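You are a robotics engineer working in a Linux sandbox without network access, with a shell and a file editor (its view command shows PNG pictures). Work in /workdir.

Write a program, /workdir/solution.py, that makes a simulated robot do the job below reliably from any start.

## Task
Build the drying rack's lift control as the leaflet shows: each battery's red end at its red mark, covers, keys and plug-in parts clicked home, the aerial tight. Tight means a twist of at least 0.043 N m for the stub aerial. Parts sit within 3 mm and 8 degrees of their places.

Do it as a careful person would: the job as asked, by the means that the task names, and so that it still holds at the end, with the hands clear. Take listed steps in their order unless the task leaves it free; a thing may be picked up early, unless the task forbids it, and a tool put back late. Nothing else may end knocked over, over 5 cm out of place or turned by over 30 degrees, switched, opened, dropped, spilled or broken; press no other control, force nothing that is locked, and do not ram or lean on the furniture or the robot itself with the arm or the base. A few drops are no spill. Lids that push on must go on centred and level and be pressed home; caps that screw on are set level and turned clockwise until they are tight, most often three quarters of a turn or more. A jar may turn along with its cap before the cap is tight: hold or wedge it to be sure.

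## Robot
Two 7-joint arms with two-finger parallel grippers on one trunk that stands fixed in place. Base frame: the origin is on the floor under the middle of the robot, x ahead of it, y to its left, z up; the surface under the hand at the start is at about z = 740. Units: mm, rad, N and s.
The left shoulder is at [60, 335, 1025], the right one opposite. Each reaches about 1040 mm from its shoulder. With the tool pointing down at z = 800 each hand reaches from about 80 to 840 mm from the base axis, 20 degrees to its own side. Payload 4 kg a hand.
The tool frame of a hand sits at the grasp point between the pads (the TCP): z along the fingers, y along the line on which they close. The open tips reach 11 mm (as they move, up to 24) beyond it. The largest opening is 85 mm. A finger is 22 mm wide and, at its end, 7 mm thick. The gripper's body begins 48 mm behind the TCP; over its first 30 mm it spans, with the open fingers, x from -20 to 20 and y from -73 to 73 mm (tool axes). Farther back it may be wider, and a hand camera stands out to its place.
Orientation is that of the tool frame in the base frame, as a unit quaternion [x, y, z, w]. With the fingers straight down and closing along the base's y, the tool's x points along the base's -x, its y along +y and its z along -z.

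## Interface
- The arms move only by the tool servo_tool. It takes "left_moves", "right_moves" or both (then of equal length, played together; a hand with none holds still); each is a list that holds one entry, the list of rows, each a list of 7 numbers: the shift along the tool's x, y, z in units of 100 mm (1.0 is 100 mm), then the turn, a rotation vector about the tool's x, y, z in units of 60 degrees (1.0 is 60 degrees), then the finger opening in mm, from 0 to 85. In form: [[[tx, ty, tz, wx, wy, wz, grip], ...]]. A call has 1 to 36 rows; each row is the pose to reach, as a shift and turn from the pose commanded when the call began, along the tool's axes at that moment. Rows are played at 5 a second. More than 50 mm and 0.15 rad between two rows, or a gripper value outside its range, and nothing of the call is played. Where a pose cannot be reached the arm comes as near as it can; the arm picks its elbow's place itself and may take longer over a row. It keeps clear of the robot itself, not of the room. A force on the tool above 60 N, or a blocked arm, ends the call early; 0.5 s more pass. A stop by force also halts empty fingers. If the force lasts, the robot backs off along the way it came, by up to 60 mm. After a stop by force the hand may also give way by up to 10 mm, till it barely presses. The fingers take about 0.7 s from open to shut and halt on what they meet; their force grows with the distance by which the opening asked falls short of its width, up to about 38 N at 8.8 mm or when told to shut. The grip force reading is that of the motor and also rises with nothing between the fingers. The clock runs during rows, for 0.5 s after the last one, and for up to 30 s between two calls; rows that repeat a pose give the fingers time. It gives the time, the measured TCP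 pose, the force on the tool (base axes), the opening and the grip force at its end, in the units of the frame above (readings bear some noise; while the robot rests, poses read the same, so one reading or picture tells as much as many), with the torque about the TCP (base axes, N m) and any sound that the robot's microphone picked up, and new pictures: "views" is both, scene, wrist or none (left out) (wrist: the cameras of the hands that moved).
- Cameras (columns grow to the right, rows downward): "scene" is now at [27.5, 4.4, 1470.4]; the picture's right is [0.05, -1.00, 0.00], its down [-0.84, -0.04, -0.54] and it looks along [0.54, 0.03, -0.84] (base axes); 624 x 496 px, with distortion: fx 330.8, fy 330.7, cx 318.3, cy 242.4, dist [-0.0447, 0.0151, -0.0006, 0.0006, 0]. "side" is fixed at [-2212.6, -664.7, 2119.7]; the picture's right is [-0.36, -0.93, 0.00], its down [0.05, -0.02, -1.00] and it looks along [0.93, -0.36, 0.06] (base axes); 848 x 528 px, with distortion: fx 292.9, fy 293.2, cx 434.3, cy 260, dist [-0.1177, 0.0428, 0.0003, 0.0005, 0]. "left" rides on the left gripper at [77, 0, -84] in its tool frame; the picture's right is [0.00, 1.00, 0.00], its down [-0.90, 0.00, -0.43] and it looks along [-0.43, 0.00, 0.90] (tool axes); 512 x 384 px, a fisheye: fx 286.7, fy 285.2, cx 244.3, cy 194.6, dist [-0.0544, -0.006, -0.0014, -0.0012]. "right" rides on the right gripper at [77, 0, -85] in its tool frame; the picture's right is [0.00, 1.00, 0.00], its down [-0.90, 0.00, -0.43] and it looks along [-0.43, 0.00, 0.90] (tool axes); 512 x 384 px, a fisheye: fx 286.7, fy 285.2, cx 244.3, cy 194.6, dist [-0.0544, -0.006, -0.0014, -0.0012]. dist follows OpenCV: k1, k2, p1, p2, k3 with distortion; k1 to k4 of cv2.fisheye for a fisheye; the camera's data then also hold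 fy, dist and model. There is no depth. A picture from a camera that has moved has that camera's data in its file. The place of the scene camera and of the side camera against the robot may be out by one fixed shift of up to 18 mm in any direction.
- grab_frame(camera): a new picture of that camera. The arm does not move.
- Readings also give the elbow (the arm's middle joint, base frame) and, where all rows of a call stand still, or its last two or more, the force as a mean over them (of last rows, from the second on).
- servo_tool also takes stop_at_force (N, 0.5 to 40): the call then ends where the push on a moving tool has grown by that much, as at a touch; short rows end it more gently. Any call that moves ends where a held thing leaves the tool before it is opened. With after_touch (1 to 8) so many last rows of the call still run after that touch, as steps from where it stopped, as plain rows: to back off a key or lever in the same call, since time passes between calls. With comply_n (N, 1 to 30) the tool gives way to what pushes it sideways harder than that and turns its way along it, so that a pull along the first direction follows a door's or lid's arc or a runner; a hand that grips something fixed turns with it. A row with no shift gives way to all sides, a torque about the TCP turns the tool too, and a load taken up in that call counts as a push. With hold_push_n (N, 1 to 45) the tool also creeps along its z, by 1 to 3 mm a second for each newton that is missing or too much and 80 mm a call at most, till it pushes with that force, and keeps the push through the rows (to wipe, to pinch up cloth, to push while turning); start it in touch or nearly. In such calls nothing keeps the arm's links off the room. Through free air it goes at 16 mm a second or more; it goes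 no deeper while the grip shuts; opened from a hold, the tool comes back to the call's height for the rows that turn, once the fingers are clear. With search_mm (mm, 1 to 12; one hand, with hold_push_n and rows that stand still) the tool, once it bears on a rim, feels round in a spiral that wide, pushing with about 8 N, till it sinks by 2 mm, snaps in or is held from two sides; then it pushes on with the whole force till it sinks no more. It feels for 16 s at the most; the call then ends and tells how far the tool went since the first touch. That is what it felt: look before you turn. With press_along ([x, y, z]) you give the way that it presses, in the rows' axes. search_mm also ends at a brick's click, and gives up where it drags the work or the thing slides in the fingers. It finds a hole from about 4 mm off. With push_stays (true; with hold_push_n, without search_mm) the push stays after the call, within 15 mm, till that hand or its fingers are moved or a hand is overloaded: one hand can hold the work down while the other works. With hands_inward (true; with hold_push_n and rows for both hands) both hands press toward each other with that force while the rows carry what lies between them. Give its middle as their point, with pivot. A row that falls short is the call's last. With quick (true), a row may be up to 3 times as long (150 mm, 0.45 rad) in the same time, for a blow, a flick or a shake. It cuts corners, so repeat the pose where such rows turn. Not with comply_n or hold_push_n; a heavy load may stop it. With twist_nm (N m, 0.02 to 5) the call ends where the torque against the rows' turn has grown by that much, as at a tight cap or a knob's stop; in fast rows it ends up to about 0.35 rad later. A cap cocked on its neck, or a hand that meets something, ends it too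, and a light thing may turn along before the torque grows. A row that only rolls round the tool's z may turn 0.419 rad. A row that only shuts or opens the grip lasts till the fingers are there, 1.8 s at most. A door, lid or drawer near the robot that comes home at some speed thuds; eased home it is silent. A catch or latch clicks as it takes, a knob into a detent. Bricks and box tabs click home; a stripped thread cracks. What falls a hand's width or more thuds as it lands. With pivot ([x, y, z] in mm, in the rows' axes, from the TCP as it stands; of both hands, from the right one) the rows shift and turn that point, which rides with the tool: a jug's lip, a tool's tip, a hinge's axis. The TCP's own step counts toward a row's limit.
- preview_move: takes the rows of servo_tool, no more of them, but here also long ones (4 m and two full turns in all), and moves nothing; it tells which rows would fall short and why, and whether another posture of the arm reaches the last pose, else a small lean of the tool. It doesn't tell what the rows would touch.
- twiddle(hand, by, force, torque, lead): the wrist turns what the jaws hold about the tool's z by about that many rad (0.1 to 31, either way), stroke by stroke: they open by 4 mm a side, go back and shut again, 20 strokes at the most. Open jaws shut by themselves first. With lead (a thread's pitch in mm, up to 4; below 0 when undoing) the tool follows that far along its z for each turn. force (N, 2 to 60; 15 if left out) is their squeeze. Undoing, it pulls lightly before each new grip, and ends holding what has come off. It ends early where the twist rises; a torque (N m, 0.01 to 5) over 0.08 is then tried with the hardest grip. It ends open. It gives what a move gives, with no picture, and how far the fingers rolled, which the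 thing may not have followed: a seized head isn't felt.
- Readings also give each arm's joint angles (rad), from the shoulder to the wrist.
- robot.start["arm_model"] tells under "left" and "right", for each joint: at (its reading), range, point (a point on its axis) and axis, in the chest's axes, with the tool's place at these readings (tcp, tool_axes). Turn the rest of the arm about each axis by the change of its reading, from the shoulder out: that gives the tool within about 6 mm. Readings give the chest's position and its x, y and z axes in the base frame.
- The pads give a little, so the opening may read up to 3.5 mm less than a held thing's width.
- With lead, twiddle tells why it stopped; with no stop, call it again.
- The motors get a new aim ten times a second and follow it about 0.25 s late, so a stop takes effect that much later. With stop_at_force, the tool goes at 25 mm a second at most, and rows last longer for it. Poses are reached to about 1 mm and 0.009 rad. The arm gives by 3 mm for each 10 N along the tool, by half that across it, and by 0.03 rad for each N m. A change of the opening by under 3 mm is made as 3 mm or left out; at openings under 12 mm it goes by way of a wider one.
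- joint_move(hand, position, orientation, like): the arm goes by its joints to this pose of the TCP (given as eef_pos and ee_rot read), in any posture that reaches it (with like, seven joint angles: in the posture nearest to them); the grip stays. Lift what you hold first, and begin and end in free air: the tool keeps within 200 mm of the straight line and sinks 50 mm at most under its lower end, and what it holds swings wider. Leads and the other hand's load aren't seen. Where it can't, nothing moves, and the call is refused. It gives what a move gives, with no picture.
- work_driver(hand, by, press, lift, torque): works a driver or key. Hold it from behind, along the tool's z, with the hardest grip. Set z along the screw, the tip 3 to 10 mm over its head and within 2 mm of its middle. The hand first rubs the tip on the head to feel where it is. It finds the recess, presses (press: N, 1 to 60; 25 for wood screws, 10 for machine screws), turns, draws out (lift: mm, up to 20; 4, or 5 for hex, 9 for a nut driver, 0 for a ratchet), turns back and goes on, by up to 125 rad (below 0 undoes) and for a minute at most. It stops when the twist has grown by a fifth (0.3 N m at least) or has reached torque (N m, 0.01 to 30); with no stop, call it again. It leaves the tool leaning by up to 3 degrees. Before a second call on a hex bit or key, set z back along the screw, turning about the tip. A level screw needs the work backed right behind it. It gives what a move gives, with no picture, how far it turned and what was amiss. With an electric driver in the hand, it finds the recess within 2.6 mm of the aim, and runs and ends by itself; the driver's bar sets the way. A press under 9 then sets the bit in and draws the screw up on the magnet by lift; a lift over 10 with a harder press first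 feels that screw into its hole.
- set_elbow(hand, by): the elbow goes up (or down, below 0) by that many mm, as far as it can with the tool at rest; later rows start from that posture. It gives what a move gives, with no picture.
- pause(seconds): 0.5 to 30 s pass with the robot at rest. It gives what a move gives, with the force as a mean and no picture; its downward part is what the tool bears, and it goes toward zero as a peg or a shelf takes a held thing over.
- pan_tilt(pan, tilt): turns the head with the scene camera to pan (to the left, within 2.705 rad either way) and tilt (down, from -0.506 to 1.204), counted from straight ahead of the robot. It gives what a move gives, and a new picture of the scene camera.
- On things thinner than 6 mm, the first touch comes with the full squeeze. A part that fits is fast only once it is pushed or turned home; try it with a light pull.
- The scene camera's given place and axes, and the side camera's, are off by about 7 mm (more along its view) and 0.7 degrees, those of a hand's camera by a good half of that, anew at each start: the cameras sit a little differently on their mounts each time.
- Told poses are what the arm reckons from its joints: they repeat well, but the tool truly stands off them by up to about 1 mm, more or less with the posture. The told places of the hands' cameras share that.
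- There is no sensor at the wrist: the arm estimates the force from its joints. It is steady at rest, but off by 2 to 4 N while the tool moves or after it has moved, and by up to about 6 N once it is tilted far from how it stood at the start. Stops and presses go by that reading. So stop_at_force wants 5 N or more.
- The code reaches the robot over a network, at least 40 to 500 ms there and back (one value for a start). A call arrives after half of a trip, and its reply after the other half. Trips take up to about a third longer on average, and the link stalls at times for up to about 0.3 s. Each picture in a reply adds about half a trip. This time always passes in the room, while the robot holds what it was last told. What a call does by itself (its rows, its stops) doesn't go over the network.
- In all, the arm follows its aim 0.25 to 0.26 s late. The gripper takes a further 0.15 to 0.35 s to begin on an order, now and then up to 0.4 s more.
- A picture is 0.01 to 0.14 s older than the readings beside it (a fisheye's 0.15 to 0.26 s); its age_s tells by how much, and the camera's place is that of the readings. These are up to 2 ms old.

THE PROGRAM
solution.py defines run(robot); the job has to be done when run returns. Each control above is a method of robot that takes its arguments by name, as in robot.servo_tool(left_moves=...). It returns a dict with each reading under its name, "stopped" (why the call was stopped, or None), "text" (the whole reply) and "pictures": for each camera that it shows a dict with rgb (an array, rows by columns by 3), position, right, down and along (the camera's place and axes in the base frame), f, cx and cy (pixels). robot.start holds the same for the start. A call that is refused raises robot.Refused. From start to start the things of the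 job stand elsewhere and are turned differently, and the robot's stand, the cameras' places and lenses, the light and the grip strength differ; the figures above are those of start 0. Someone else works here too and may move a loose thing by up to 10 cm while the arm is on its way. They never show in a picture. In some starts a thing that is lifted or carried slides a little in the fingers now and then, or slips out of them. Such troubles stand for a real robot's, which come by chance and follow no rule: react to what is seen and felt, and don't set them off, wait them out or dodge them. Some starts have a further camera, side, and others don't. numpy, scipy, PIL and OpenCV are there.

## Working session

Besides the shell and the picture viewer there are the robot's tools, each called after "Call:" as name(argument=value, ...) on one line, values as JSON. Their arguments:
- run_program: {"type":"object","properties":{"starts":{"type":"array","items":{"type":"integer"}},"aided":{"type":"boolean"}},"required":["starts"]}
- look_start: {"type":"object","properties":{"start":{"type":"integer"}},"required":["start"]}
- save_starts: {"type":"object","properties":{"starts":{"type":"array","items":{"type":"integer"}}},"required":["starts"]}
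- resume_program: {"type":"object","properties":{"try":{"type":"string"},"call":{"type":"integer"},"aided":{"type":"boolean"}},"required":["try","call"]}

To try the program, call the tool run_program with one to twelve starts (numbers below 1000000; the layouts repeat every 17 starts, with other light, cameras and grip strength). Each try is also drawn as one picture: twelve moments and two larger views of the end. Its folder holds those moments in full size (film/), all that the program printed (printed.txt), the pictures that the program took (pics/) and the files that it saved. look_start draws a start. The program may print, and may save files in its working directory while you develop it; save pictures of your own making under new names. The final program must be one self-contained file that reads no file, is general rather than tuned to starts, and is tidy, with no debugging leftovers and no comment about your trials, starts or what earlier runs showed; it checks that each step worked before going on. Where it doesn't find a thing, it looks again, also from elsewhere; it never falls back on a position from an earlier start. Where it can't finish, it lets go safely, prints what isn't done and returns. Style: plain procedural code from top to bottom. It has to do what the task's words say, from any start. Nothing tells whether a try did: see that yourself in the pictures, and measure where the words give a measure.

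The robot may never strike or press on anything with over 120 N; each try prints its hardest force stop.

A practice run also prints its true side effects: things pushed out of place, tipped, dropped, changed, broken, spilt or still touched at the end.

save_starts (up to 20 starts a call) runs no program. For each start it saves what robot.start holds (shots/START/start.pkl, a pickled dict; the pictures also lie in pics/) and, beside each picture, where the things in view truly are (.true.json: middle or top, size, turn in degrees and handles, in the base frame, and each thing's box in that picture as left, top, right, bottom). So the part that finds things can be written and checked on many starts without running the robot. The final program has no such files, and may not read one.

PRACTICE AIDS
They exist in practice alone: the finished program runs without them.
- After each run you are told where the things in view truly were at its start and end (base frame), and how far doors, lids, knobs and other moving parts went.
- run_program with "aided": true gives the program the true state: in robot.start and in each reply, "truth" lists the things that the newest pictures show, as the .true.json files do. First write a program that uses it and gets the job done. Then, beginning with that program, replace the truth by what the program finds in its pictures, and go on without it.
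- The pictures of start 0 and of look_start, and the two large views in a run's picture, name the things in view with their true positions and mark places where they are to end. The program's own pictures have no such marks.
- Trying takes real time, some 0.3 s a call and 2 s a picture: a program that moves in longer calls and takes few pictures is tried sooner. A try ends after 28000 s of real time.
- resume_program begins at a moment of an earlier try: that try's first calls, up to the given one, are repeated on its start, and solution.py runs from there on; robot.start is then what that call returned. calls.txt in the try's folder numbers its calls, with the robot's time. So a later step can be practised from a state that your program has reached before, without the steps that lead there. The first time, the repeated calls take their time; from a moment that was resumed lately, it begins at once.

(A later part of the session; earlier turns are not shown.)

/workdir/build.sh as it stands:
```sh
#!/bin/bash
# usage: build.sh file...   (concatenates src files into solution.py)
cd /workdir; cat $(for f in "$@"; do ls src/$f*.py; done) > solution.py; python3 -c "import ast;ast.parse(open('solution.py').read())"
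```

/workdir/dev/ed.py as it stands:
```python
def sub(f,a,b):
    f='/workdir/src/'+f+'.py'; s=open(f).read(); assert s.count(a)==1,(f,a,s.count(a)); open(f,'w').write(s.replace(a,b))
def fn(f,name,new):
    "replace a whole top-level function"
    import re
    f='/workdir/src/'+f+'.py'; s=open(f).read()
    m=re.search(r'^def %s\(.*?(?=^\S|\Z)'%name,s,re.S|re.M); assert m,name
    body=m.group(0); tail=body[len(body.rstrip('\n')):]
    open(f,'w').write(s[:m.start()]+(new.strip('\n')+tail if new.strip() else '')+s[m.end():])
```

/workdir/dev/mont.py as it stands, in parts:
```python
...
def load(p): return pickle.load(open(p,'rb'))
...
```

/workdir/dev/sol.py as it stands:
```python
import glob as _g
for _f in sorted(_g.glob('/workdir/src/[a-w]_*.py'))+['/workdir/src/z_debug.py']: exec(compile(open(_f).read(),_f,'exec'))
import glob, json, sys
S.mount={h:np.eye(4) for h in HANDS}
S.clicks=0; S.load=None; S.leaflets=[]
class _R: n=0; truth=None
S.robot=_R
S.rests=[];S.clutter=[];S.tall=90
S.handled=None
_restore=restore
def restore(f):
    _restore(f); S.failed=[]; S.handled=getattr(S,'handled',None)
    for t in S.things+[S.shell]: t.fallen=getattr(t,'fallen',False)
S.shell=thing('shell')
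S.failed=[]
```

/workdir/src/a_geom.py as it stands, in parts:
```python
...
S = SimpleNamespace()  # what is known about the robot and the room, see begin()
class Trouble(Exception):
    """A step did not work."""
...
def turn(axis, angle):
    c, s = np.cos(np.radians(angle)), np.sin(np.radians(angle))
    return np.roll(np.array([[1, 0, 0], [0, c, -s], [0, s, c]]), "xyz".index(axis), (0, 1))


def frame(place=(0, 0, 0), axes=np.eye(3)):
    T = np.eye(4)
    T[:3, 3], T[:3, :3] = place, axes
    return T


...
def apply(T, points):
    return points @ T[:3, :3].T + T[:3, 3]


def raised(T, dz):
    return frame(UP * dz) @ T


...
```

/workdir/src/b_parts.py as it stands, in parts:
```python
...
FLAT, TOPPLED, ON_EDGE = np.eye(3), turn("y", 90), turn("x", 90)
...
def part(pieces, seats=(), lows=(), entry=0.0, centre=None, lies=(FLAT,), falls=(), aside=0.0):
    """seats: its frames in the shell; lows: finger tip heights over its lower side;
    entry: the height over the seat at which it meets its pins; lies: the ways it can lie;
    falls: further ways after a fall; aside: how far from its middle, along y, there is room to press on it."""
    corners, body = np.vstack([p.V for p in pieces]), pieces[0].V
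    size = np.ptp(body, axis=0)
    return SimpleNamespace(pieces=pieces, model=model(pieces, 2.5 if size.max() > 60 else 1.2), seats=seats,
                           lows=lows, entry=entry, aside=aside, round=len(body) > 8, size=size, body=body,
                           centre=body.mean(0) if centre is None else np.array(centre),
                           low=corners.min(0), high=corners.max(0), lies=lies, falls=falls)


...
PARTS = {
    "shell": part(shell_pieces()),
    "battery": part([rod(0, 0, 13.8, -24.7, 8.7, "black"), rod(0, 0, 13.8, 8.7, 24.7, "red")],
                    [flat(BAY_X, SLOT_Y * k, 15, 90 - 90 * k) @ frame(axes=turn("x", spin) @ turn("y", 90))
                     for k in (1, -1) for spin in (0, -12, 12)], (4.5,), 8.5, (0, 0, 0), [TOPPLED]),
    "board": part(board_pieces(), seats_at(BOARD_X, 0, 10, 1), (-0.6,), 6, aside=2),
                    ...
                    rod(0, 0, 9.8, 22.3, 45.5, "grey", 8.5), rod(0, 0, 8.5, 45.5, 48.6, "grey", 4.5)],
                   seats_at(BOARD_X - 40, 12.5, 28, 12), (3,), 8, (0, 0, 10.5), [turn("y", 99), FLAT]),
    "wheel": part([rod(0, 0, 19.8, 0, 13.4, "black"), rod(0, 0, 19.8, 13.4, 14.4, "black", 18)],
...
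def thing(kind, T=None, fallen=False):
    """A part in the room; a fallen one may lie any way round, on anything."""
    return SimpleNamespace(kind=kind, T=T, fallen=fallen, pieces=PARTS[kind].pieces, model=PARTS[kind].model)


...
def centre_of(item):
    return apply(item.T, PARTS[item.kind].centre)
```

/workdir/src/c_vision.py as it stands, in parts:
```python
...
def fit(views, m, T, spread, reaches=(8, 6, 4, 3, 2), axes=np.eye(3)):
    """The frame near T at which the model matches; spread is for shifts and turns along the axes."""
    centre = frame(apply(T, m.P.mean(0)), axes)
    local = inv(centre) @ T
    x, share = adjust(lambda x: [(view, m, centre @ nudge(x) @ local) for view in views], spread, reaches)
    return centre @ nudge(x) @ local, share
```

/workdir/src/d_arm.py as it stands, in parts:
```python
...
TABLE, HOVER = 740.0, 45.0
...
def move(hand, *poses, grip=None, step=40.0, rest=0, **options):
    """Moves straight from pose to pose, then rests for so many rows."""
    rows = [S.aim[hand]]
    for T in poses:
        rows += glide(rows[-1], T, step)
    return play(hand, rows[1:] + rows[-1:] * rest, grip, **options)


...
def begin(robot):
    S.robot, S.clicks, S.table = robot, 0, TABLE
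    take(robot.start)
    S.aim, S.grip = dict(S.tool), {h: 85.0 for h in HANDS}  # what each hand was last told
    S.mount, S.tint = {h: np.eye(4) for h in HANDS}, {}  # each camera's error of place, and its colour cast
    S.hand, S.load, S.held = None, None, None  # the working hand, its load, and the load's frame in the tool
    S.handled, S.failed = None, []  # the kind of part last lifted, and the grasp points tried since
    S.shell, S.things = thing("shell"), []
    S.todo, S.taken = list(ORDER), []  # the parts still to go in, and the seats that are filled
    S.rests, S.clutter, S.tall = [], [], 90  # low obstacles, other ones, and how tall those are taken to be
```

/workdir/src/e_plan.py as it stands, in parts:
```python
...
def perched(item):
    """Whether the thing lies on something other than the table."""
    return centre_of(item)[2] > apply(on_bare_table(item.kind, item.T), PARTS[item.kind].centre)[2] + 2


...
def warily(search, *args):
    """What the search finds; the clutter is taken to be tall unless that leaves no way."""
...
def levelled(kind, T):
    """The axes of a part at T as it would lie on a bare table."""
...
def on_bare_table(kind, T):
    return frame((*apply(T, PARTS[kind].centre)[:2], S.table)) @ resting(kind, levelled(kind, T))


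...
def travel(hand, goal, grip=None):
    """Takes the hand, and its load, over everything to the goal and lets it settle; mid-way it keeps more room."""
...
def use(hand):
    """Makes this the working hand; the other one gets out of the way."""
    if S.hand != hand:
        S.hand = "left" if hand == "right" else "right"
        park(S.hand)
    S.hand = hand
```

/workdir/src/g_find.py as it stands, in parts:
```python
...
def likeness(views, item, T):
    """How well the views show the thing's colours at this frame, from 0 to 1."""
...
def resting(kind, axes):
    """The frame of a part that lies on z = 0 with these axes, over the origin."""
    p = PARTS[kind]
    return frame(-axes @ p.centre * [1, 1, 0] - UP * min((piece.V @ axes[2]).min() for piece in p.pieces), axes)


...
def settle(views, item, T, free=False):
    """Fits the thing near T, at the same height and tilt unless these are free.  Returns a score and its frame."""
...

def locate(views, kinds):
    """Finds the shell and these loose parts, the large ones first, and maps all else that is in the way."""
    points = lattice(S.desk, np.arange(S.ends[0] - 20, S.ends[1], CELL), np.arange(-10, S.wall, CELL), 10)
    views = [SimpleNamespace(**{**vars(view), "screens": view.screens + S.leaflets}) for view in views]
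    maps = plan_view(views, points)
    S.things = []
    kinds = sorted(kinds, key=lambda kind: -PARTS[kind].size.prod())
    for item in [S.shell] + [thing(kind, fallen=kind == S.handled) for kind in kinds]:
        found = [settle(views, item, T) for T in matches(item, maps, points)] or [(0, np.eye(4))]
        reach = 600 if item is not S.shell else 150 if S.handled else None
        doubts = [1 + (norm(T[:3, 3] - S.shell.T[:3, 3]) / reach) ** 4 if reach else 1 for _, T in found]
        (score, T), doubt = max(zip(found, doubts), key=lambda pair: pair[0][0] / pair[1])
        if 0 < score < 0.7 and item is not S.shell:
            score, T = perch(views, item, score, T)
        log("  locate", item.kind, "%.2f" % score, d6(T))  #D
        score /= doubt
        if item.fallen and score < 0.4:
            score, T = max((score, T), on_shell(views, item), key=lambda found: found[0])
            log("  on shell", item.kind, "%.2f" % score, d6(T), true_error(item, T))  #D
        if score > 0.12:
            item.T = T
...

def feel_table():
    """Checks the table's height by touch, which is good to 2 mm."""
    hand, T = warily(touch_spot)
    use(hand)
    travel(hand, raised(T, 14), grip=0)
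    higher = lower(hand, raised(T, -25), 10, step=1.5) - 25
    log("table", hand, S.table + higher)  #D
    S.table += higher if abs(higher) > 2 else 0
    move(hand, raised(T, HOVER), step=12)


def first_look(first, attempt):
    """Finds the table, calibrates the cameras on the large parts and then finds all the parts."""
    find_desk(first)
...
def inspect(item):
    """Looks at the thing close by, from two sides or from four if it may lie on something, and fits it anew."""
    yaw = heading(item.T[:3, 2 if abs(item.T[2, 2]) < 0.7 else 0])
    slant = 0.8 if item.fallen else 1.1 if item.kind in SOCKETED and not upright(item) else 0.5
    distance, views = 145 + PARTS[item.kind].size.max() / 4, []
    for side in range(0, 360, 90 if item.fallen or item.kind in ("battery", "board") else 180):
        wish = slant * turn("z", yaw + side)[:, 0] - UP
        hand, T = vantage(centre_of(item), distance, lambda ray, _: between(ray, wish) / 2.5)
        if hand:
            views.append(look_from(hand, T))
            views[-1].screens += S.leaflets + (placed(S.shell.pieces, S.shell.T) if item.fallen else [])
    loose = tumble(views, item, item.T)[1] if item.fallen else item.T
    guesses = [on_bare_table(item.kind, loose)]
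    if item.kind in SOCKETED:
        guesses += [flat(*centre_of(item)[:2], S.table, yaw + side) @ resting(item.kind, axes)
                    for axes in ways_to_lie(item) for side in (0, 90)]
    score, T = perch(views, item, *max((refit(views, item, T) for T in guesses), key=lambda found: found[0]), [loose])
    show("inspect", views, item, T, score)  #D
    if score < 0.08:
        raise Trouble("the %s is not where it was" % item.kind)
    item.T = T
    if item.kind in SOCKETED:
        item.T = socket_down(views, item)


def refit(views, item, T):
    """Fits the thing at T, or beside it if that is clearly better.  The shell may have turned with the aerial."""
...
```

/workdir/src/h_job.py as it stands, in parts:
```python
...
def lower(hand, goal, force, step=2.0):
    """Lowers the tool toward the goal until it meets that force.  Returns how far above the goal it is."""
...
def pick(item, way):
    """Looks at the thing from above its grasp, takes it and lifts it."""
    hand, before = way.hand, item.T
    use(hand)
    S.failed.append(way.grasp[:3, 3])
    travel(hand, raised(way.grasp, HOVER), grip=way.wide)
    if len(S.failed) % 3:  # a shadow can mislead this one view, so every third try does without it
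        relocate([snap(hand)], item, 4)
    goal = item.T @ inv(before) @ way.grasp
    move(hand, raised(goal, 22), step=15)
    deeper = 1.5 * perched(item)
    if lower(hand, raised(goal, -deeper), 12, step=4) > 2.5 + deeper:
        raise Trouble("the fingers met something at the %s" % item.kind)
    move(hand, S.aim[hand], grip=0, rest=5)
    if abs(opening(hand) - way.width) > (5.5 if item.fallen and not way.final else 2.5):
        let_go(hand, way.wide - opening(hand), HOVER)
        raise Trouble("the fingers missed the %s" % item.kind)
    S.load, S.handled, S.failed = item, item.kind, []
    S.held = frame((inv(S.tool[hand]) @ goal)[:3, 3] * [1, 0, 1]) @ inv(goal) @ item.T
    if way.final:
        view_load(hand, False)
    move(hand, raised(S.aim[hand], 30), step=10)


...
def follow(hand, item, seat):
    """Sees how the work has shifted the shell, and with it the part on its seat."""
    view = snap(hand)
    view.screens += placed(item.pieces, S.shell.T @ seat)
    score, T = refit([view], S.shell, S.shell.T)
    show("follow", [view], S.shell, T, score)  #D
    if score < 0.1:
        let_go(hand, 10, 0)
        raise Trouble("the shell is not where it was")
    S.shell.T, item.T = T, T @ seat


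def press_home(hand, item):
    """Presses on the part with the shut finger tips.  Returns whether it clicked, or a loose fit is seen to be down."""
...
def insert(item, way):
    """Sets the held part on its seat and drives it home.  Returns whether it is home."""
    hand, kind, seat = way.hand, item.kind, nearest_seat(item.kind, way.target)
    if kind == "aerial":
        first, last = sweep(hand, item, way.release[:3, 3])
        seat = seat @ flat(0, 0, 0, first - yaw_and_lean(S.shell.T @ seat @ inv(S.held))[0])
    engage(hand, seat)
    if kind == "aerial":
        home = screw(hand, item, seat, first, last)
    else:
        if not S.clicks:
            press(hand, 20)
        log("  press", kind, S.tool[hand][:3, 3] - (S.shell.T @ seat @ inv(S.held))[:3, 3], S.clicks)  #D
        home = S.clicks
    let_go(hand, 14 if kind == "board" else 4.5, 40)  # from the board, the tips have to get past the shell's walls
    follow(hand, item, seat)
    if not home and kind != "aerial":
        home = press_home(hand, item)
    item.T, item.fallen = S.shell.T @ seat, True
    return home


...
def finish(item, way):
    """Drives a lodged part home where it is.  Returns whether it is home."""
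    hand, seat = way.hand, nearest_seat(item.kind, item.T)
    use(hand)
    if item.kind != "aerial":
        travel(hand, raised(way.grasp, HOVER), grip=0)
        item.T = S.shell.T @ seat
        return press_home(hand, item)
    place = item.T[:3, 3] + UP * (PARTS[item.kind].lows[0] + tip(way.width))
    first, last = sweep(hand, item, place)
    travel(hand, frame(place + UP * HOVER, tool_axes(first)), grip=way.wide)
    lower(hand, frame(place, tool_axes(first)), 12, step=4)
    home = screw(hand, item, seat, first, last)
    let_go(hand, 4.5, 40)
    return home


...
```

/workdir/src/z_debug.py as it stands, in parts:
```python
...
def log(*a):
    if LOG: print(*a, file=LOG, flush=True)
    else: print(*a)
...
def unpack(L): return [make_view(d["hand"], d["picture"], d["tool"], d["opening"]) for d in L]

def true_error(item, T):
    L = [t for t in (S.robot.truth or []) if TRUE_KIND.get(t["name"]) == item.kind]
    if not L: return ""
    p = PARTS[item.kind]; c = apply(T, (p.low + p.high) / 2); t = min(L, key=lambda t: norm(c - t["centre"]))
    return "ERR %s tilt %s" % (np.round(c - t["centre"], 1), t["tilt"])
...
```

View /workdir/pics/v.jpg

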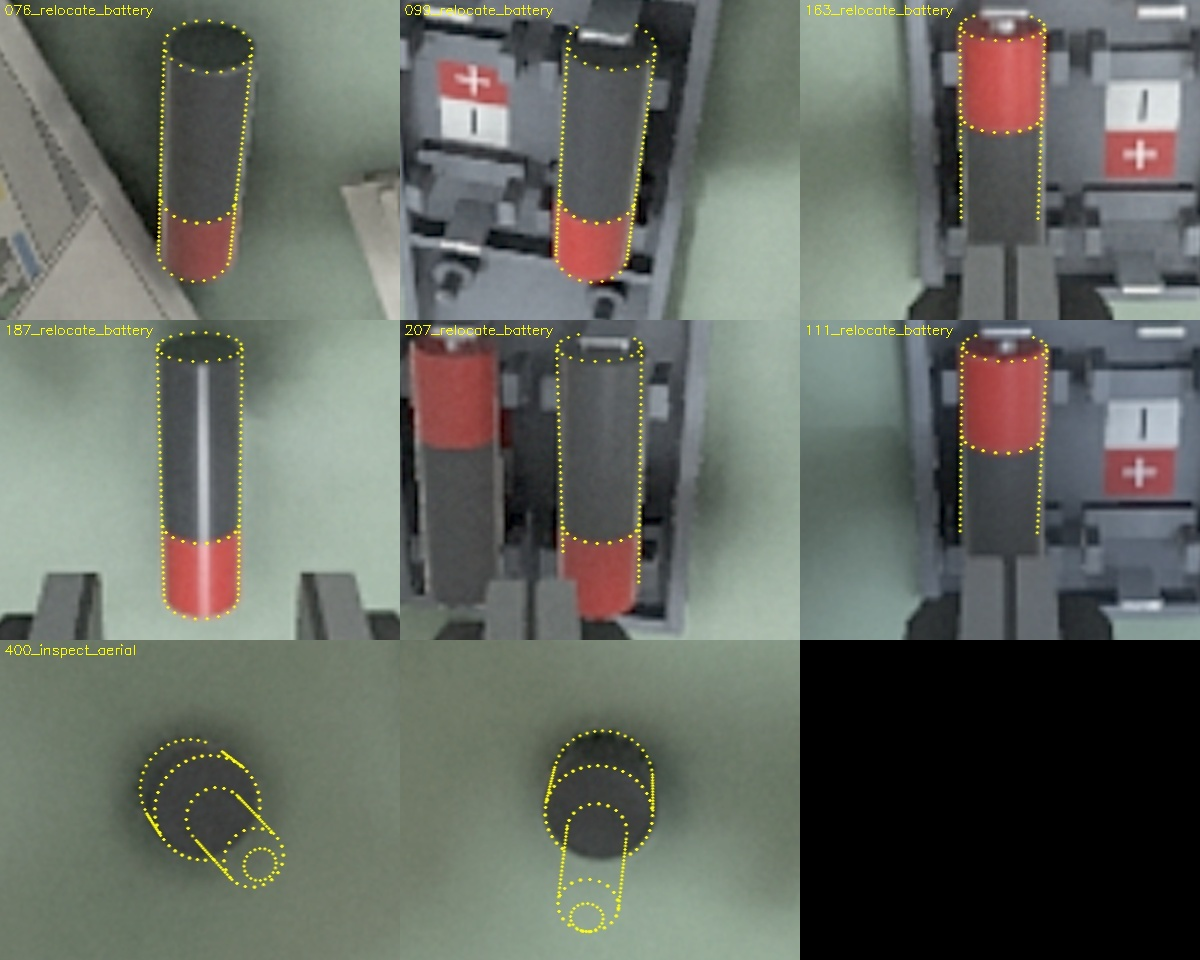

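```bash
cd /workdir/dev; cat > t62.py <<'EOF'
# aerial likeness variants on the stored close looks
from sol import *
import sol
rows=[]
fs=sorted(glob.glob('../runs/03[6-9]*/*_inspect_aerial.pkl') + glob.glob('../runs/04*/*_inspect_aerial.pkl'))[::2]+sorted(glob.glob('../runs/04*/*_inspect_wheel.pkl'))[:22]+['../runs/049_start121/400_inspect_aerial.pkl']
for f in fs:
    d = pickle.load(open(f, 'rb')); S.mount=d['mount']; S.tint=d['tint']; S.table=740
    views = unpack(d['views'])
    for v,s in zip(views,d['screens']): v.screens=s
    item=thing('aerial',d['T'])
    if not views: continue
    T,share=fit(views,item.model,d['T'],[4,4,.05,.02,.02,6])
    out=[]
    for cols in (('grey',)*4,('black',)*4,('grey','grey','black','black'),('black','black','grey','grey')):
        for p,c in zip(item.pieces,cols): p.colour=c
        out.append(likeness(views,item,T))
    rows.append((d['kind']=='aerial' and '121' not in f, T[2,2]>.9, share,*out))
R=np.array(rows,float)
for name,m in (('lying',(R[:,0]==1)&(R[:,1]==0)),('standing',(R[:,0]==1)&(R[:,1]==1)),('wheel',R[:,0]==0)):
    X=R[m,2:]; X=np.c_[X,X[:,1:]*X[:,:1]]
    print(name,m.sum()); print(np.percentile(X,[0,10,50,100],axis=0))
EOF
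export OMP_NUM_THREADS=1 OPENBLAS_NUM_THREADS=1; python3 t62.py; ls ../runs/*/survey.pkl | wc -l; cat t53.py | head -30; grep -l survey t*.py
```

```text
lying 51
[[0.22 0.57 0.5  0.57 0.55 0.17 0.13 0.16 0.16]
 [0.25 0.71 0.53 0.64 0.58 0.19 0.15 0.18 0.17]
 [0.33 0.85 0.62 0.73 0.71 0.27 0.19 0.24 0.22]
 [0.41 0.9  0.7  0.78 0.77 0.33 0.24 0.28 0.28]]
standing 28
[[0.23 0.37 0.44 0.4  0.41 0.13 0.15 0.14 0.14]
 [0.3  0.59 0.64 0.66 0.69 0.2  0.2  0.2  0.22]
 [0.37 0.68 0.74 0.68 0.73 0.25 0.25 0.24 0.27]
 [0.56 0.81 0.84 0.73 0.79 0.32 0.44 0.37 0.38]]
wheel 23
[[0.12 0.28 0.47 0.15 0.21 0.05 0.08 0.03 0.04]
 [0.19 0.29 0.52 0.15 0.21 0.06 0.11 0.04 0.05]
 [0.27 0.39 0.65 0.29 0.39 0.09 0.16 0.08 0.1 ]
 [0.46 0.45 0.85 0.52 0.54 0.15 0.28 0.12 0.17]]
96
from t39 import *
import sol
for f in sys.argv[2:]:
    views=load_tour(f); t0=time.time(); kind=sys.argv[1]
    sol.log=lambda *a: print(*a) if a[1]==kind else None
    print(f); locate(views,S.todo); print('%.0fs'%(time.time()-t0))
t38.py
t44.py
t45.py
t46.py
t47.py
t48.py
t49.py
```

```bash
cd /workdir/dev; cat > t63.py <<'EOF'
# rival scores on the stored close looks
from sol import *
import sol
kind=sys.argv[1]
rows=[]
fs=sorted(glob.glob('../runs/03[6-9]*/*_inspect_%s.pkl'%kind) + glob.glob('../runs/04*/*_inspect_%s.pkl'%kind))[::int(sys.argv[2])]
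for f in fs+['../runs/049_start121/400_inspect_aerial.pkl']*(kind=='aerial'):
    d = pickle.load(open(f, 'rb')); S.mount=d['mount']; S.tint=d['tint']; S.table=740
    views = unpack(d['views'])
    for v,s in zip(views,d['screens']): v.screens=s
    item=thing(kind,d['T']); S.robot.truth=d['truth']
    if not views or perched(item): continue
    own=settle(views,item,item.T)[0]
    out=[]
    for other in ('aerial','wheel','buzzer'):
        if other!=kind:
            T=frame((*centre_of(item)[:2],740))@resting(other,levelled(other,item.T))
            out.append(refit(views,thing(other),T)[0])
    rows.append((max(out)/max(own,1e-3),own,*out,abs(item.T[2,2])>.9,f[8:24],true_error(item,item.T)))
rows.sort(reverse=True)
print(kind,len(rows))
for r in rows[:9]+[rows[len(rows)//2]]: print('%.2f %.2f | %.2f %.2f'%r[:4],*r[4:])
EOF
export OMP_NUM_THREADS=1 OPENBLAS_NUM_THREADS=1; python3 t63.py aerial 1 > /tmp/a.txt & (python3 t63.py wheel 1; python3 t63.py buzzer 2) > /tmp/b.txt; wait; cat /tmp/a.txt /tmp/b.txt; cat t44.py t39.py | head -50
```

```text
from sol import *
import sol
sol.log=lambda *a:0
def survey(run):
    restore(run+'/state00.pkl'); final=dict(S.mount); d=pickle.load(open(run+'/survey.pkl','rb')); S.tint={}; S.mount={h:np.eye(4) for h in HANDS}; S.handled=None
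    first=unpack(d['first']); views=unpack(d['views']); S.shell=thing('shell'); find_desk(first); return first,views,final,d
if __name__=='__main__':
  ims=[]
  for run in sys.argv[1:]:
    first,views,final,d=survey('../runs/'+run)
    align(views); print('align',{h:d6(S.mount[h]) for h in HANDS}); locate(views,('plate','cover'))
    print([(t.kind,[v.hand[0] for v in views_of(views,t.T)]) for t in S.things],[v.hand[0] for v in views])
    calibrate(views,S.things); print('cal',{h:d6(S.mount[h]) for h in HANDS})
    for h in HANDS:
        v=[v for v in views if v.hand==h][1]; v2=SimpleNamespace(**{**vars(v),'screens':[]})
        for s in (-1,1): ims.append(overlay(v2,[(finger_faces(v.opening),v.tool)],apply(v.tool,np.array([10,s*47,-6.])),60,300,300))
  cv2.imwrite('../pics/v.jpg',grid(ims,4))
from sol import *
def load_tour(f):
    restore(f.replace('_tour','_state')); d=pickle.load(open(f,'rb')); S.robot.truth=d['truth']; return unpack(d['views'])
def mosaic(views,T,z=15,w=130,h=60,scale=3):
    pts=lattice(T,np.arange(-w,w,1/scale),np.arange(h,-h,-1/scale),z); tot=0; W=1e-6
    for v in views:
        (a,b,c),seen=spread_out(v,[v.image[...,k] for k in (2,1,0)],pts)
        wt=seen*np.maximum(unit(camera(v)[:3,3]-pts)[...,2],0)**10; tot=tot+np.dstack([a,b,c])*wt[...,None]; W=W+wt
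    return np.uint8(255*(np.clip(tot/W[...,None],0,255)/255)**.7)
if __name__=='__main__':
    ims=[]
    for f in sys.argv[1:]:
        views=load_tour(f); ims.append(mosaic(views,S.shell.T,scale=2.3)); print(f,len(views),len(views_of(views,S.shell.T)))
    cv2.imwrite('../pics/v.jpg',grid(ims,2))Traceback (most recent call last):
  File "/workdir/dev/t63.py", line 18, in <module>
    out.append(refit(views,thing(other),T)[0])
               ~~~~~^^^^^^^^^^^^^^^^^^^^^^
  File "/workdir/src/g_find.py", line 372, in refit
    guesses = [frame(step * S.desk[:3, k]) @ T for step in (-3.5, 3.5) for k in (0, 1)]
                            ^^^^^^
AttributeError: 'types.SimpleNamespace' object has no attribute 'desk'
Traceback (most recent call last):
  File "/workdir/dev/t63.py", line 18, in <module>
    out.append(refit(views,thing(other),T)[0])
               ~~~~~^^^^^^^^^^^^^^^^^^^^^^
  File "/workdir/src/g_find.py", line 372, in refit
    guesses = [frame(step * S.desk[:3, k]) @ T for step in (-3.5, 3.5) for k in (0, 1)]
                            ^^^^^^
AttributeError: 'types.SimpleNamespace' object has no attribute 'desk'
Traceback (most recent call last):
  File "/workdir/dev/t63.py", line 18, in <module>
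    out.append(refit(views,thing(other),T)[0])
               ~~~~~^^^^^^^^^^^^^^^^^^^^^^
  File "/workdir/src/g_find.py", line 372, in refit
    guesses = [frame(step * S.desk[:3, k]) @ T for step in (-3.5, 3.5) for k in (0, 1)]
                            ^^^^^^
AttributeError: 'types.SimpleNamespace' object has no attribute 'desk'
```

```bash
cd /workdir/dev; sed -i 's/^rows=\[\]/rows=[]; S.desk=np.eye(4)/' t63.py; export OMP_NUM_THREADS=1 OPENBLAS_NUM_THREADS=1; python3 t63.py aerial 1 > /tmp/a.txt & (python3 t63.py wheel 1; python3 t63.py buzzer 2) > /tmp/b.txt; wait; cat /tmp/a.txt /tmp/b.txt
```

```text
aerial 152
7.94 0.06 | 0.45 0.04 True 038_start51/961_ ERR [  13.5 -236.8  -27.5] tilt 0
5.29 0.08 | 0.43 0.05 True 049_start121/400 ERR [ -52.6 -147.2   16.3] tilt 99
5.29 0.08 | 0.43 0.05 True 049_start121/400 ERR [ -52.6 -147.2   16.3] tilt 99
0.86 0.32 | 0.28 0.09 True 049_start114/402 ERR [0.4 0.6 0.3] tilt 0
0.82 0.13 | 0.11 0.05 True 036_start44/494_ ERR [ 3.2 -1.3  0.3] tilt 0
0.79 0.26 | 0.20 0.10 True 037_start61/427_ ERR [-0.1  0.1  0.3] tilt 0
0.78 0.17 | 0.14 0.05 False 049_start122/329 ERR [ 0.1 -1.  -0.2] tilt 99
0.78 0.18 | 0.14 0.04 False 040_start91/1068 ERR [ 0.9  0.1 -0.2] tilt 99
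0.76 0.19 | 0.15 0.06 True 049_start122/366 ERR [ 0.1 -1.1  0.3] tilt 0
0.53 0.18 | 0.09 0.04 True 038_start51/900_ ERR [ 1.  -0.8  0.3] tilt 0
wheel 73
18.18 0.00 | 0.02 0.00 True 049_start121/106 ERR [  9.8 -76.  -27.8] tilt 0
11.21 0.00 | 0.01 0.00 False 049_start121/621 ERR [-12.1 -35.9 -25. ] tilt 0
9.14 0.00 | 0.01 0.00 False 049_start121/762 ERR [ -3.  -58.2 -25. ] tilt 0
0.32 0.34 | 0.11 0.06 True 049_start122/449 ERR [ 0.2 -1.3  0.2] tilt 0
0.30 0.38 | 0.11 0.06 True 036_start48/402_ ERR [1.2 0.1 0.2] tilt 0
0.30 0.18 | 0.04 0.05 False 047_start84/967_ ERR [0.1 0.  0.2] tilt 98
0.27 0.12 | 0.03 0.02 True 038_start52/1052 ERR [ 0.2 -0.1  0.2] tilt 0
0.26 0.43 | 0.11 0.07 True 038_start53/688_ ERR [ 0.5 -0.   0.2] tilt 0
0.26 0.21 | 0.05 0.04 True 049_start120/546 ERR [0.3 0.6 0.2] tilt 0
0.17 0.51 | 0.09 0.08 True 037_start63/462_ ERR [0.4 0.5 0.2] tilt 0
buzzer 74
1.17 0.00 | 0.00 0.00 True 040_start76/319_ ERR [ 69.9 -54.9  -0. ] tilt 0
0.78 0.08 | 0.06 0.06 False 038_start51/557_ ERR [-41.2  70.1 -13.4] tilt 87
0.58 0.29 | 0.04 0.17 True 047_start89/697_ ERR [-4.   7.1 -2. ] tilt 141
0.51 0.34 | 0.02 0.17 True 047_start89/578_ ERR [ 0.3 -1.4 -1.1] tilt 141
0.51 0.09 | 0.03 0.05 False 047_start89/464_ ERR [ 47.   49.  -38.8] tilt 1
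0.31 0.30 | 0.02 0.09 False 047_start68/589_ ERR [-1.1  0.2 -0.2] tilt 87
0.20 0.40 | 0.03 0.08 True 036_start48/173_ ERR [ 0.2  0.1 -0. ] tilt 0
0.19 0.53 | 0.01 0.10 True 039_start82/996_ ERR [ 0.7 -0.4 -0. ] tilt 180
0.19 0.48 | 0.02 0.09 False 047_start68/458_ ERR [ 0.5 -0.2  0. ] tilt 87
0.13 0.54 | 0.02 0.07 True 049_start122/231 ERR [ 0.2 -1.  -0.1] tilt 0
```

```bash
cd /workdir; grep -v "^  #\|travel\|locate [^bs]\|locate b[lou]\|slide\|lag" runs/049_start123/log.txt | awk '/STEP board/{exit} {print}' | cut -c1-150 | tail -n +8; grep -B3 "missed" runs/049_start123/log.txt | cut -c1-100; grep -B8 "missed" runs/049_start119/log.txt | cut -c1-140
```

```text
STEP battery 54
  inspect battery 0.36 shift [ 0.36  0.79 -0.69] turn [ 2.32 -3.35 -0.59] z 9.8 ERR [-0.6  0.  -1.2] tilt 0
battery left True 12.8 [522.04 158.33 771.82] lean 1 call 74
  relocate battery 0.36 shift [-0.18  0.01  0.  ] turn [-0.   -0.    0.67] z 9.8 ERR [-0.7  0.  -1.2] tilt 0
  hold battery 0.65 shift [0.08 0.15 0.  ] turn [ 0.02  0.05 -0.16] z 9.8 ERR [-0.9 -0.2 -1.2] tilt 0
  hold battery 0.61 shift [ 0.05 -0.16 -0.02] turn [ 0.    0.22 -0.04] z 44.9 ERR [-0.5  0.5 -1.1] tilt 10
  relocate shell 0.57 shift [-0.03  0.5  -0.05] turn [-0.   -0.   -0.07] z -0.1 ERR [ 0.  -0.8  0.4] tilt 0
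  engage battery [0. 0.] [0.44 0.56 2.68] 0
  press battery [ 0.24  0.56 -0.12] 0
  follow shell 0.57 shift [ 0.43 -0.68 -0.05] turn [-0.   -0.   -0.04] z -0.1 ERR [-0.5 -0.5  0.4] tilt 0
  thumb battery 25 [ 0.17 -0.66  0.29] 0
  relocate battery 0.03 shift [0.22 0.94 0.  ] turn [ 0.  0. -2.] z 14.9 ERR [-0.   0.2 -0.1] tilt 10
TROUBLE the battery is not where it was
  locate shell 0.52 [616.37   6.5  740.07  -0.    -0.   -45.75]
  locate battery 0.75 [549.98 193.44 749.73  27.76  86.46 -31.32]
  locate battery 0.14 [1003.3  -729.92  746.94   35.27   84.9   -35.27]
  on shell battery 0.60 [580.28  62.96 754.55  41.02  77.65 -31.58] ERR [ 0.3 -0.  -0.5] tilt 10
  inspect battery 0.48 shift [-0.52 -0.16  0.06] turn [-3.83  7.8   1.49] z 14.6 ERR [-0.2 -0.2 -0.4] tilt 10
battery left True 4.5 [579.48  63.09 776.58] lean 1 call 162
  thumb battery 25 [ 0.23  0.37 -0.03] 0
  relocate battery 0.78 shift [0.82 1.22 0.  ] turn [ 0.    0.   -2.59] z 15.1 ERR [-0.6  0.4  0.1] tilt 10
STEP battery 171
  inspect battery 0.58 shift [-0.32  0.09 -0.02] turn [-14.52   9.94   0.17] z 9.7 ERR [-0.3  0.5 -1.3] tilt 0
battery left False 24.8 [544.42 197.49 772.73] lean 16 call 196
  relocate battery 0.56 shift [ 1.24  0.15 -0.  ] turn [ 0.    0.   -0.58] z 9.7 ERR [ 0.9  0.7 -1.3] tilt 0
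TROUBLE the fingers missed the battery
  locate shell 0.58 [616.49   6.47 740.06  -0.01  -0.01 -45.78]
  locate battery 0.72 [550.42 194.   749.57  29.69  85.44 -29.49]
  inspect battery 0.56 shift [-0.46  0.07  0.37] turn [-11.34   7.39  -0.18] z 9.9 ERR [-1.   0.1 -1.1] tilt 0
battery left True 33.0 [550.73 193.47 772.99] lean 12 call 268
  relocate battery 0.48 shift [ 1.35  0.29 -0.  ] turn [ 0.    0.   -0.17] z 9.9 ERR [ 0.3  0.4 -1.1] tilt 0
TROUBLE the fingers missed the battery
  locate shell 0.58 [616.35   6.27 739.98  -0.     0.01 -45.83]
  locate battery 0.62 [550.6  194.63 746.96  29.91  86.35 -29.91]
  inspect battery 0.54 shift [-0.55 -0.65  3.22] turn [-3.74  0.34 -0.03] z 10.2 ERR [-0.9 -0.  -0.8] tilt 0
battery left True 27.9 [546.08 197.1  773.  ] lean 12 call 336
TROUBLE the fingers missed the battery
  locate shell 0.60 [616.43   6.3  740.11  -0.01  -0.   -45.77]
  locate battery 0.67 [550.32 193.88 746.97  28.71  86.64 -28.71]
  inspect battery 0.56 shift [-0.94 -1.    3.13] turn [ 4.9 -6.3 -0.8] z 10.1 ERR [-0.6 -0.1 -0.9] tilt 0
battery left True 30.0 [545.35 195.97 772.97] lean 12 call 407
  relocate battery 0.43 shift [ 0.64  0.23 -0.  ] turn [0.   0.   1.95] z 10.1 ERR [ 0.   0.1 -0.9] tilt 0
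  hold battery 0.65 shift [-0.13 -0.17  0.02] turn [0.   1.02 0.09] z 10.1 ERR [ 0.1 -0.2 -0.9] tilt 1
  hold battery 0.64 shift [ 0.06 -0.04  0.24] turn [-0.1   1.65 -0.5 ] z 45.7 ERR [-0.2  0.2 -1.3] tilt 9
  relocate shell 0.41 shift [ 0.35  0.08 -0.05] turn [-0.   -0.   -0.05] z 0.1 ERR [-0.2 -0.6  0.6] tilt 0
  engage battery [0. 0.] [0.1  0.03 2.89] 0
  press battery [ 0.1   0.23 -1.41] 0
  follow shell 0.42 shift [-1.65 -0.39 -0.05] turn [-0.   -0.   -0.23] z 0.0 ERR [ 0.1 -1.   0.5] tilt 0
  thumb battery 25 [0.01 0.18 0.7 ] 0
  relocate battery 0.54 shift [ 1.57 -1.39 -0.  ] turn [-0.   -0.    0.93] z 15.0 ERR [ 1.2 -0.9  0. ] tilt 8
  #205 servo l 6  [546.3, 197.9, 771.8] F [-1.0, 0.3, 2.0] g 21.2 el [319, 221, 1338] q [ 0.4  0.7  
  #206 servo l 4  [546.2, 198.0, 771.3] F [-1.1, 0.8, 1.1] g 26.3 el [319, 221, 1338] q [ 0.4  0.7  
  #207 servo l 6  [545.7, 198.0, 816.5] F [-0.7, 0.2, 0.1] g 26.3 el [286, 214, 1360] q [ 0.5  0.6  
TROUBLE the fingers missed the battery
--
  #276 servo l 6  [551.9, 193.8, 771.5] F [-0.6, 1.0, 1.0] g 20.9 el [323, 218, 1333] q [ 0.4  0.7  
  #277 servo l 4  [551.9, 193.8, 771.5] F [-0.8, 0.9, 0.5] g 26.3 el [323, 218, 1333] q [ 0.4  0.7  
  #278 servo l 6  [552.0, 193.8, 816.7] F [-0.8, 0.9, -1.3] g 26.3 el [294, 215, 1355] q [ 0.5  0.7 
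TROUBLE the fingers missed the battery
--
  #344 servo l 6  [546.0, 196.6, 771.5] F [-0.6, 0.5, 1.3] g 20.9 el [323, 227, 1337] q [ 0.4  0.7  
  #345 servo l 4  [546.0, 196.6, 771.5] F [-0.6, 0.5, 0.8] g 25.9 el [323, 227, 1337] q [ 0.4  0.7  
  #346 servo l 6  [545.8, 196.9, 816.2] F [-0.2, 0.6, -0.8] g 25.9 el [293, 225, 1359] q [ 0.4  0.6 
TROUBLE the fingers missed the battery
  #723 servo r 1  [539.2, -186.0, 812.5] F [-2.5, -0.9, 1.4] g 27.5 el [344, -374, 1332] q [-0.1  0.8 -0.1  1.8 -0.9  0.7 -0.9]
  #724 grab_frame {'camera': 'right'}
  relocate blue 0.65 shift [-0.46  0.78 -0.  ] turn [ 0.   -0.    1.92] z 7.9 ERR [-0.4  0.5 -0.1] tilt 90
  #725 servo r 2  [538.2, -186.0, 788.6] F [-2.6, -0.3, 0.4] g 27.5 el [361, -379, 1314] q [-0.1  0.8 -0.1  1.8 -0.9  0.7 -0.9]
  #726 servo r 7 {'stop_at_force': 12} [539.5, -185.2, 768.1] F [-3.9, -0.7, 0.4] g 27.5 el [374, -383, 1300] q [-0.2  0.9 -0.1  1.8 -0.9  0
  #727 servo r 6  [539.5, -185.3, 768.0] F [-3.9, -0.7, 0.4] g 0.0 el [374, -383, 1300] q [-0.2  0.9 -0.1  1.8 -0.9  0.7 -0.8]
  #728 servo r 4  [539.5, -185.3, 768.0] F [-3.9, -0.7, 0.5] g 28.1 el [374, -383, 1300] q [-0.2  0.9 -0.1  1.8 -0.9  0.7 -0.8]
  #729 servo r 6  [539.4, -185.6, 813.0] F [-3.2, -0.8, 0.3] g 28.1 el [347, -372, 1330] q [-0.1  0.8 -0.1  1.8 -0.9  0.8 -0.9]
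TROUBLE the fingers missed the blue
```

```bash
cd /workdir; python3 - <<'EOF'
import glob,re,collections,numpy as np
G=collections.defaultdict(list)
for f in sorted(glob.glob('runs/0[34]*/log.txt')):
    n=int(f.split('/')[1][:3])
    if n<36 or '049_start112' in f: continue
    for l in open(f):
        m=re.match(r'  inspect (battery|board) ([\d.]+) .* z (\S+) ERR \[(.*)\] tilt',l)
        if m and float(m[3])>(8.9 if m[1]=='battery' else 2): G[m[1]].append(float(m[4].split()[2]))
for k in G: print(k,len(G[k]),np.percentile(G[k],[0,2,10,50,90,98,100]))
EOF
for f in runs/03[6-9]*/log.txt runs/04*/log.txt; do case $f in *049_start112*) continue;; esac; grep -B3 "TROUBLE the fingers missed the battery" $f | grep -o "servo . 6.* g [0-9.]*" | awk -v f=$f 'NR%2==1{print f, $NF}'; done | tr '\n' ';'
```

```text
battery 93 [-12.5    -2.036  -0.88   -0.1     0.9     5.484   9.8  ]
board 109 [-1.8   -1.084 -0.92  -0.5    0.1    0.3    0.5  ]
runs/036_start38/log.txt 0.0;runs/036_start45/log.txt 25.5;runs/036_start45/log.txt 0.0;runs/036_start46/log.txt 0.0;runs/036_start46/log.txt 0.0;runs/036_start46/log.txt 0.0;runs/036_start46/log.txt 0.0;runs/036_start46/log.txt 0.0;runs/036_start46/log.txt 0.0;runs/036_start46/log.txt 0.0;runs/036_start46/log.txt 0.0;runs/037_start63/log.txt 0.0;runs/038_start57/log.txt 58.0;runs/040_start73/log.txt 0.0;runs/040_start84/log.txt 0.0;runs/040_start84/log.txt 0.0;runs/049_start123/log.txt 21.2;runs/049_start123/log.txt 20.9;runs/049_start123/log.txt 20.9;
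```

```bash
cd /workdir; cat > /tmp/e3.py <<'EOF'
import sys; sys.path.insert(0,'/workdir/dev')
from ed import *
sub('h_job','''    S.shell.T, item.T = T, T @ seat
''','''    S.shell.T, item.T, item.fallen = T, T @ seat, True
''')
sub('h_job','''    if not home and kind != "aerial":
        home = press_home(hand, item)
    item.T, item.fallen = S.shell.T @ seat, True
    return home
''','''    return home or (kind != "aerial" and press_home(hand, item))
''')
sub('h_job','''        item.T = S.shell.T @ seat
        return press_home''','''        item.T, item.fallen = S.shell.T @ seat, True
        return press_home''')
sub('h_job','''    deeper = 1.5 * perched(item)
''','''    deeper = 1.5 * perched(item) * (len(S.failed) % 2)  # on a rest its height is less sure, so the tries differ
''')
sub('b_parts','''(0, 0, 10.5), [turn("y", 99), FLAT]),''','''(0, 0, 10.5), [turn("y", 99)], [FLAT]),''')
sub('b_parts','''falls: further ways after a fall;''','''falls: further ways once it is handled;''')
fn('g_find','feel_table','''
def feel_table():
    """Checks the table's height by touch, which is good to 2 mm.  A new height has to be confirmed by the next try."""
    hand, T = warily(touch_spot)
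    use(hand)
    travel(hand, raised(T, 30), grip=0)
    before, felt = S.table, S.table - 20 + lower(hand, raised(T, -20), 10, step=1.5)
    log("table", hand, felt)  #D
    move(hand, raised(T, HOVER), step=12)
    if abs(felt - before) > 2:
        S.table = felt if abs(felt - TABLE) > 2 else TABLE
        raise Trouble("the finger tips did not meet the table where it was expected")
''')
sub('g_find','''    if score < 0.08:
        raise Trouble("the %s is not where it was" % item.kind)
    item.T = T
''','''    twin = refit(views, thing("wheel"), on_bare_table("wheel", T))[0] if item.kind == "aerial" else 0
    if score < max(0.08, twin / 2):  # from above, the wheel looks like the aerial standing
        S.absent.append((item.kind, centre_of(item)))
        raise Trouble("the %s is not where it was" % item.kind)
    item.T = T
''')
sub('g_find','''        (score, T), doubt = max(zip(found, doubts), key=lambda pair: pair[0][0] / pair[1])
''','''        (score, T), doubt = max(zip(found, doubts), key=lambda pair: pair[0][0] / (pair[1] + refuted(item, pair[0][1])))
''')
sub('g_find','''def locate(views, kinds):
''','''def refuted(item, T):
    """How often a close look has failed to find the thing at this place."""
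    centre = apply(T, PARTS[item.kind].centre)
    return sum(kind == item.kind and norm(place - centre) < 15 for kind, place in S.absent)


def locate(views, kinds):
''')
sub('d_arm','''    S.shell, S.things = thing("shell"), []
''','''    S.shell, S.things, S.absent = thing("shell"), [], []  # what was found, and where a kind of part was not
''')
EOF
python3 /tmp/e3.py; sed -i 's/_restore(f); S.failed=\[\];/_restore(f); S.failed=[]; S.absent=[];/' dev/sol.py; echo 'S.absent=[]' >> dev/sol.py; python3 dev/final.py; grep -n "def locate" -A28 src/g_find.py
```

```text
1705 lines 80107 chars
unused top: ['run']
S: {}
['absent', 'aim', 'clicks', 'clutter', 'desk', 'ends', 'failed', 'foot', 'grip', 'hand', 'handled', 'held', 'leaflets', 'load', 'mount', 'reply', 'rests', 'robot', 'shell', 'table', 'taken', 'tall', 'things', 'tint', 'todo', 'tool', 'wall']
263:def locate(views, kinds):
264-    """Finds the shell and these loose parts, the large ones first, and maps all else that is in the way."""
265-    points = lattice(S.desk, np.arange(S.ends[0] - 20, S.ends[1], CELL), np.arange(-10, S.wall, CELL), 10)
266-    views = [SimpleNamespace(**{**vars(view), "screens": view.screens + S.leaflets}) for view in views]
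267-    maps = plan_view(views, points)
268-    S.things = []
269-    kinds = sorted(kinds, key=lambda kind: -PARTS[kind].size.prod())
270-    for item in [S.shell] + [thing(kind, fallen=kind == S.handled) for kind in kinds]:
271-        found = [settle(views, item, T) for T in matches(item, maps, points)] or [(0, np.eye(4))]
272-        reach = 600 if item is not S.shell else 150 if S.handled else None
273-        doubts = [1 + (norm(T[:3, 3] - S.shell.T[:3, 3]) / reach) ** 4 if reach else 1 for _, T in found]
274-        (score, T), doubt = max(zip(found, doubts), key=lambda pair: pair[0][0] / (pair[1] + refuted(item, pair[0][1])))
275-        if 0 < score < 0.7 and item is not S.shell:
276-            score, T = perch(views, item, score, T)
277-        log("  locate", item.kind, "%.2f" % score, d6(T))  #D
278-        score /= doubt
279-        if item.fallen and score < 0.4:
280-            score, T = max((score, T), on_shell(views, item), key=lambda found: found[0])
281-            log("  on shell", item.kind, "%.2f" % score, d6(T), true_error(item, T))  #D
282-        if score > 0.12:
283-            item.T = T
284-        elif item is not S.shell:
285-            continue
286-        elif not S.handled:
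287-            raise Trouble("the shell is not to be seen")
288-        S.things.append(item)
289-        taken = footprint(item, points, 4)
290-        for colour in maps:
291-            maps[colour][taken] = 0.8 * (colour == "table")
```

```bash
cd /workdir; ./build.sh a_ b_ c_ d_ e_ f_ g_ h_ z_
```

```text
(no output)
```

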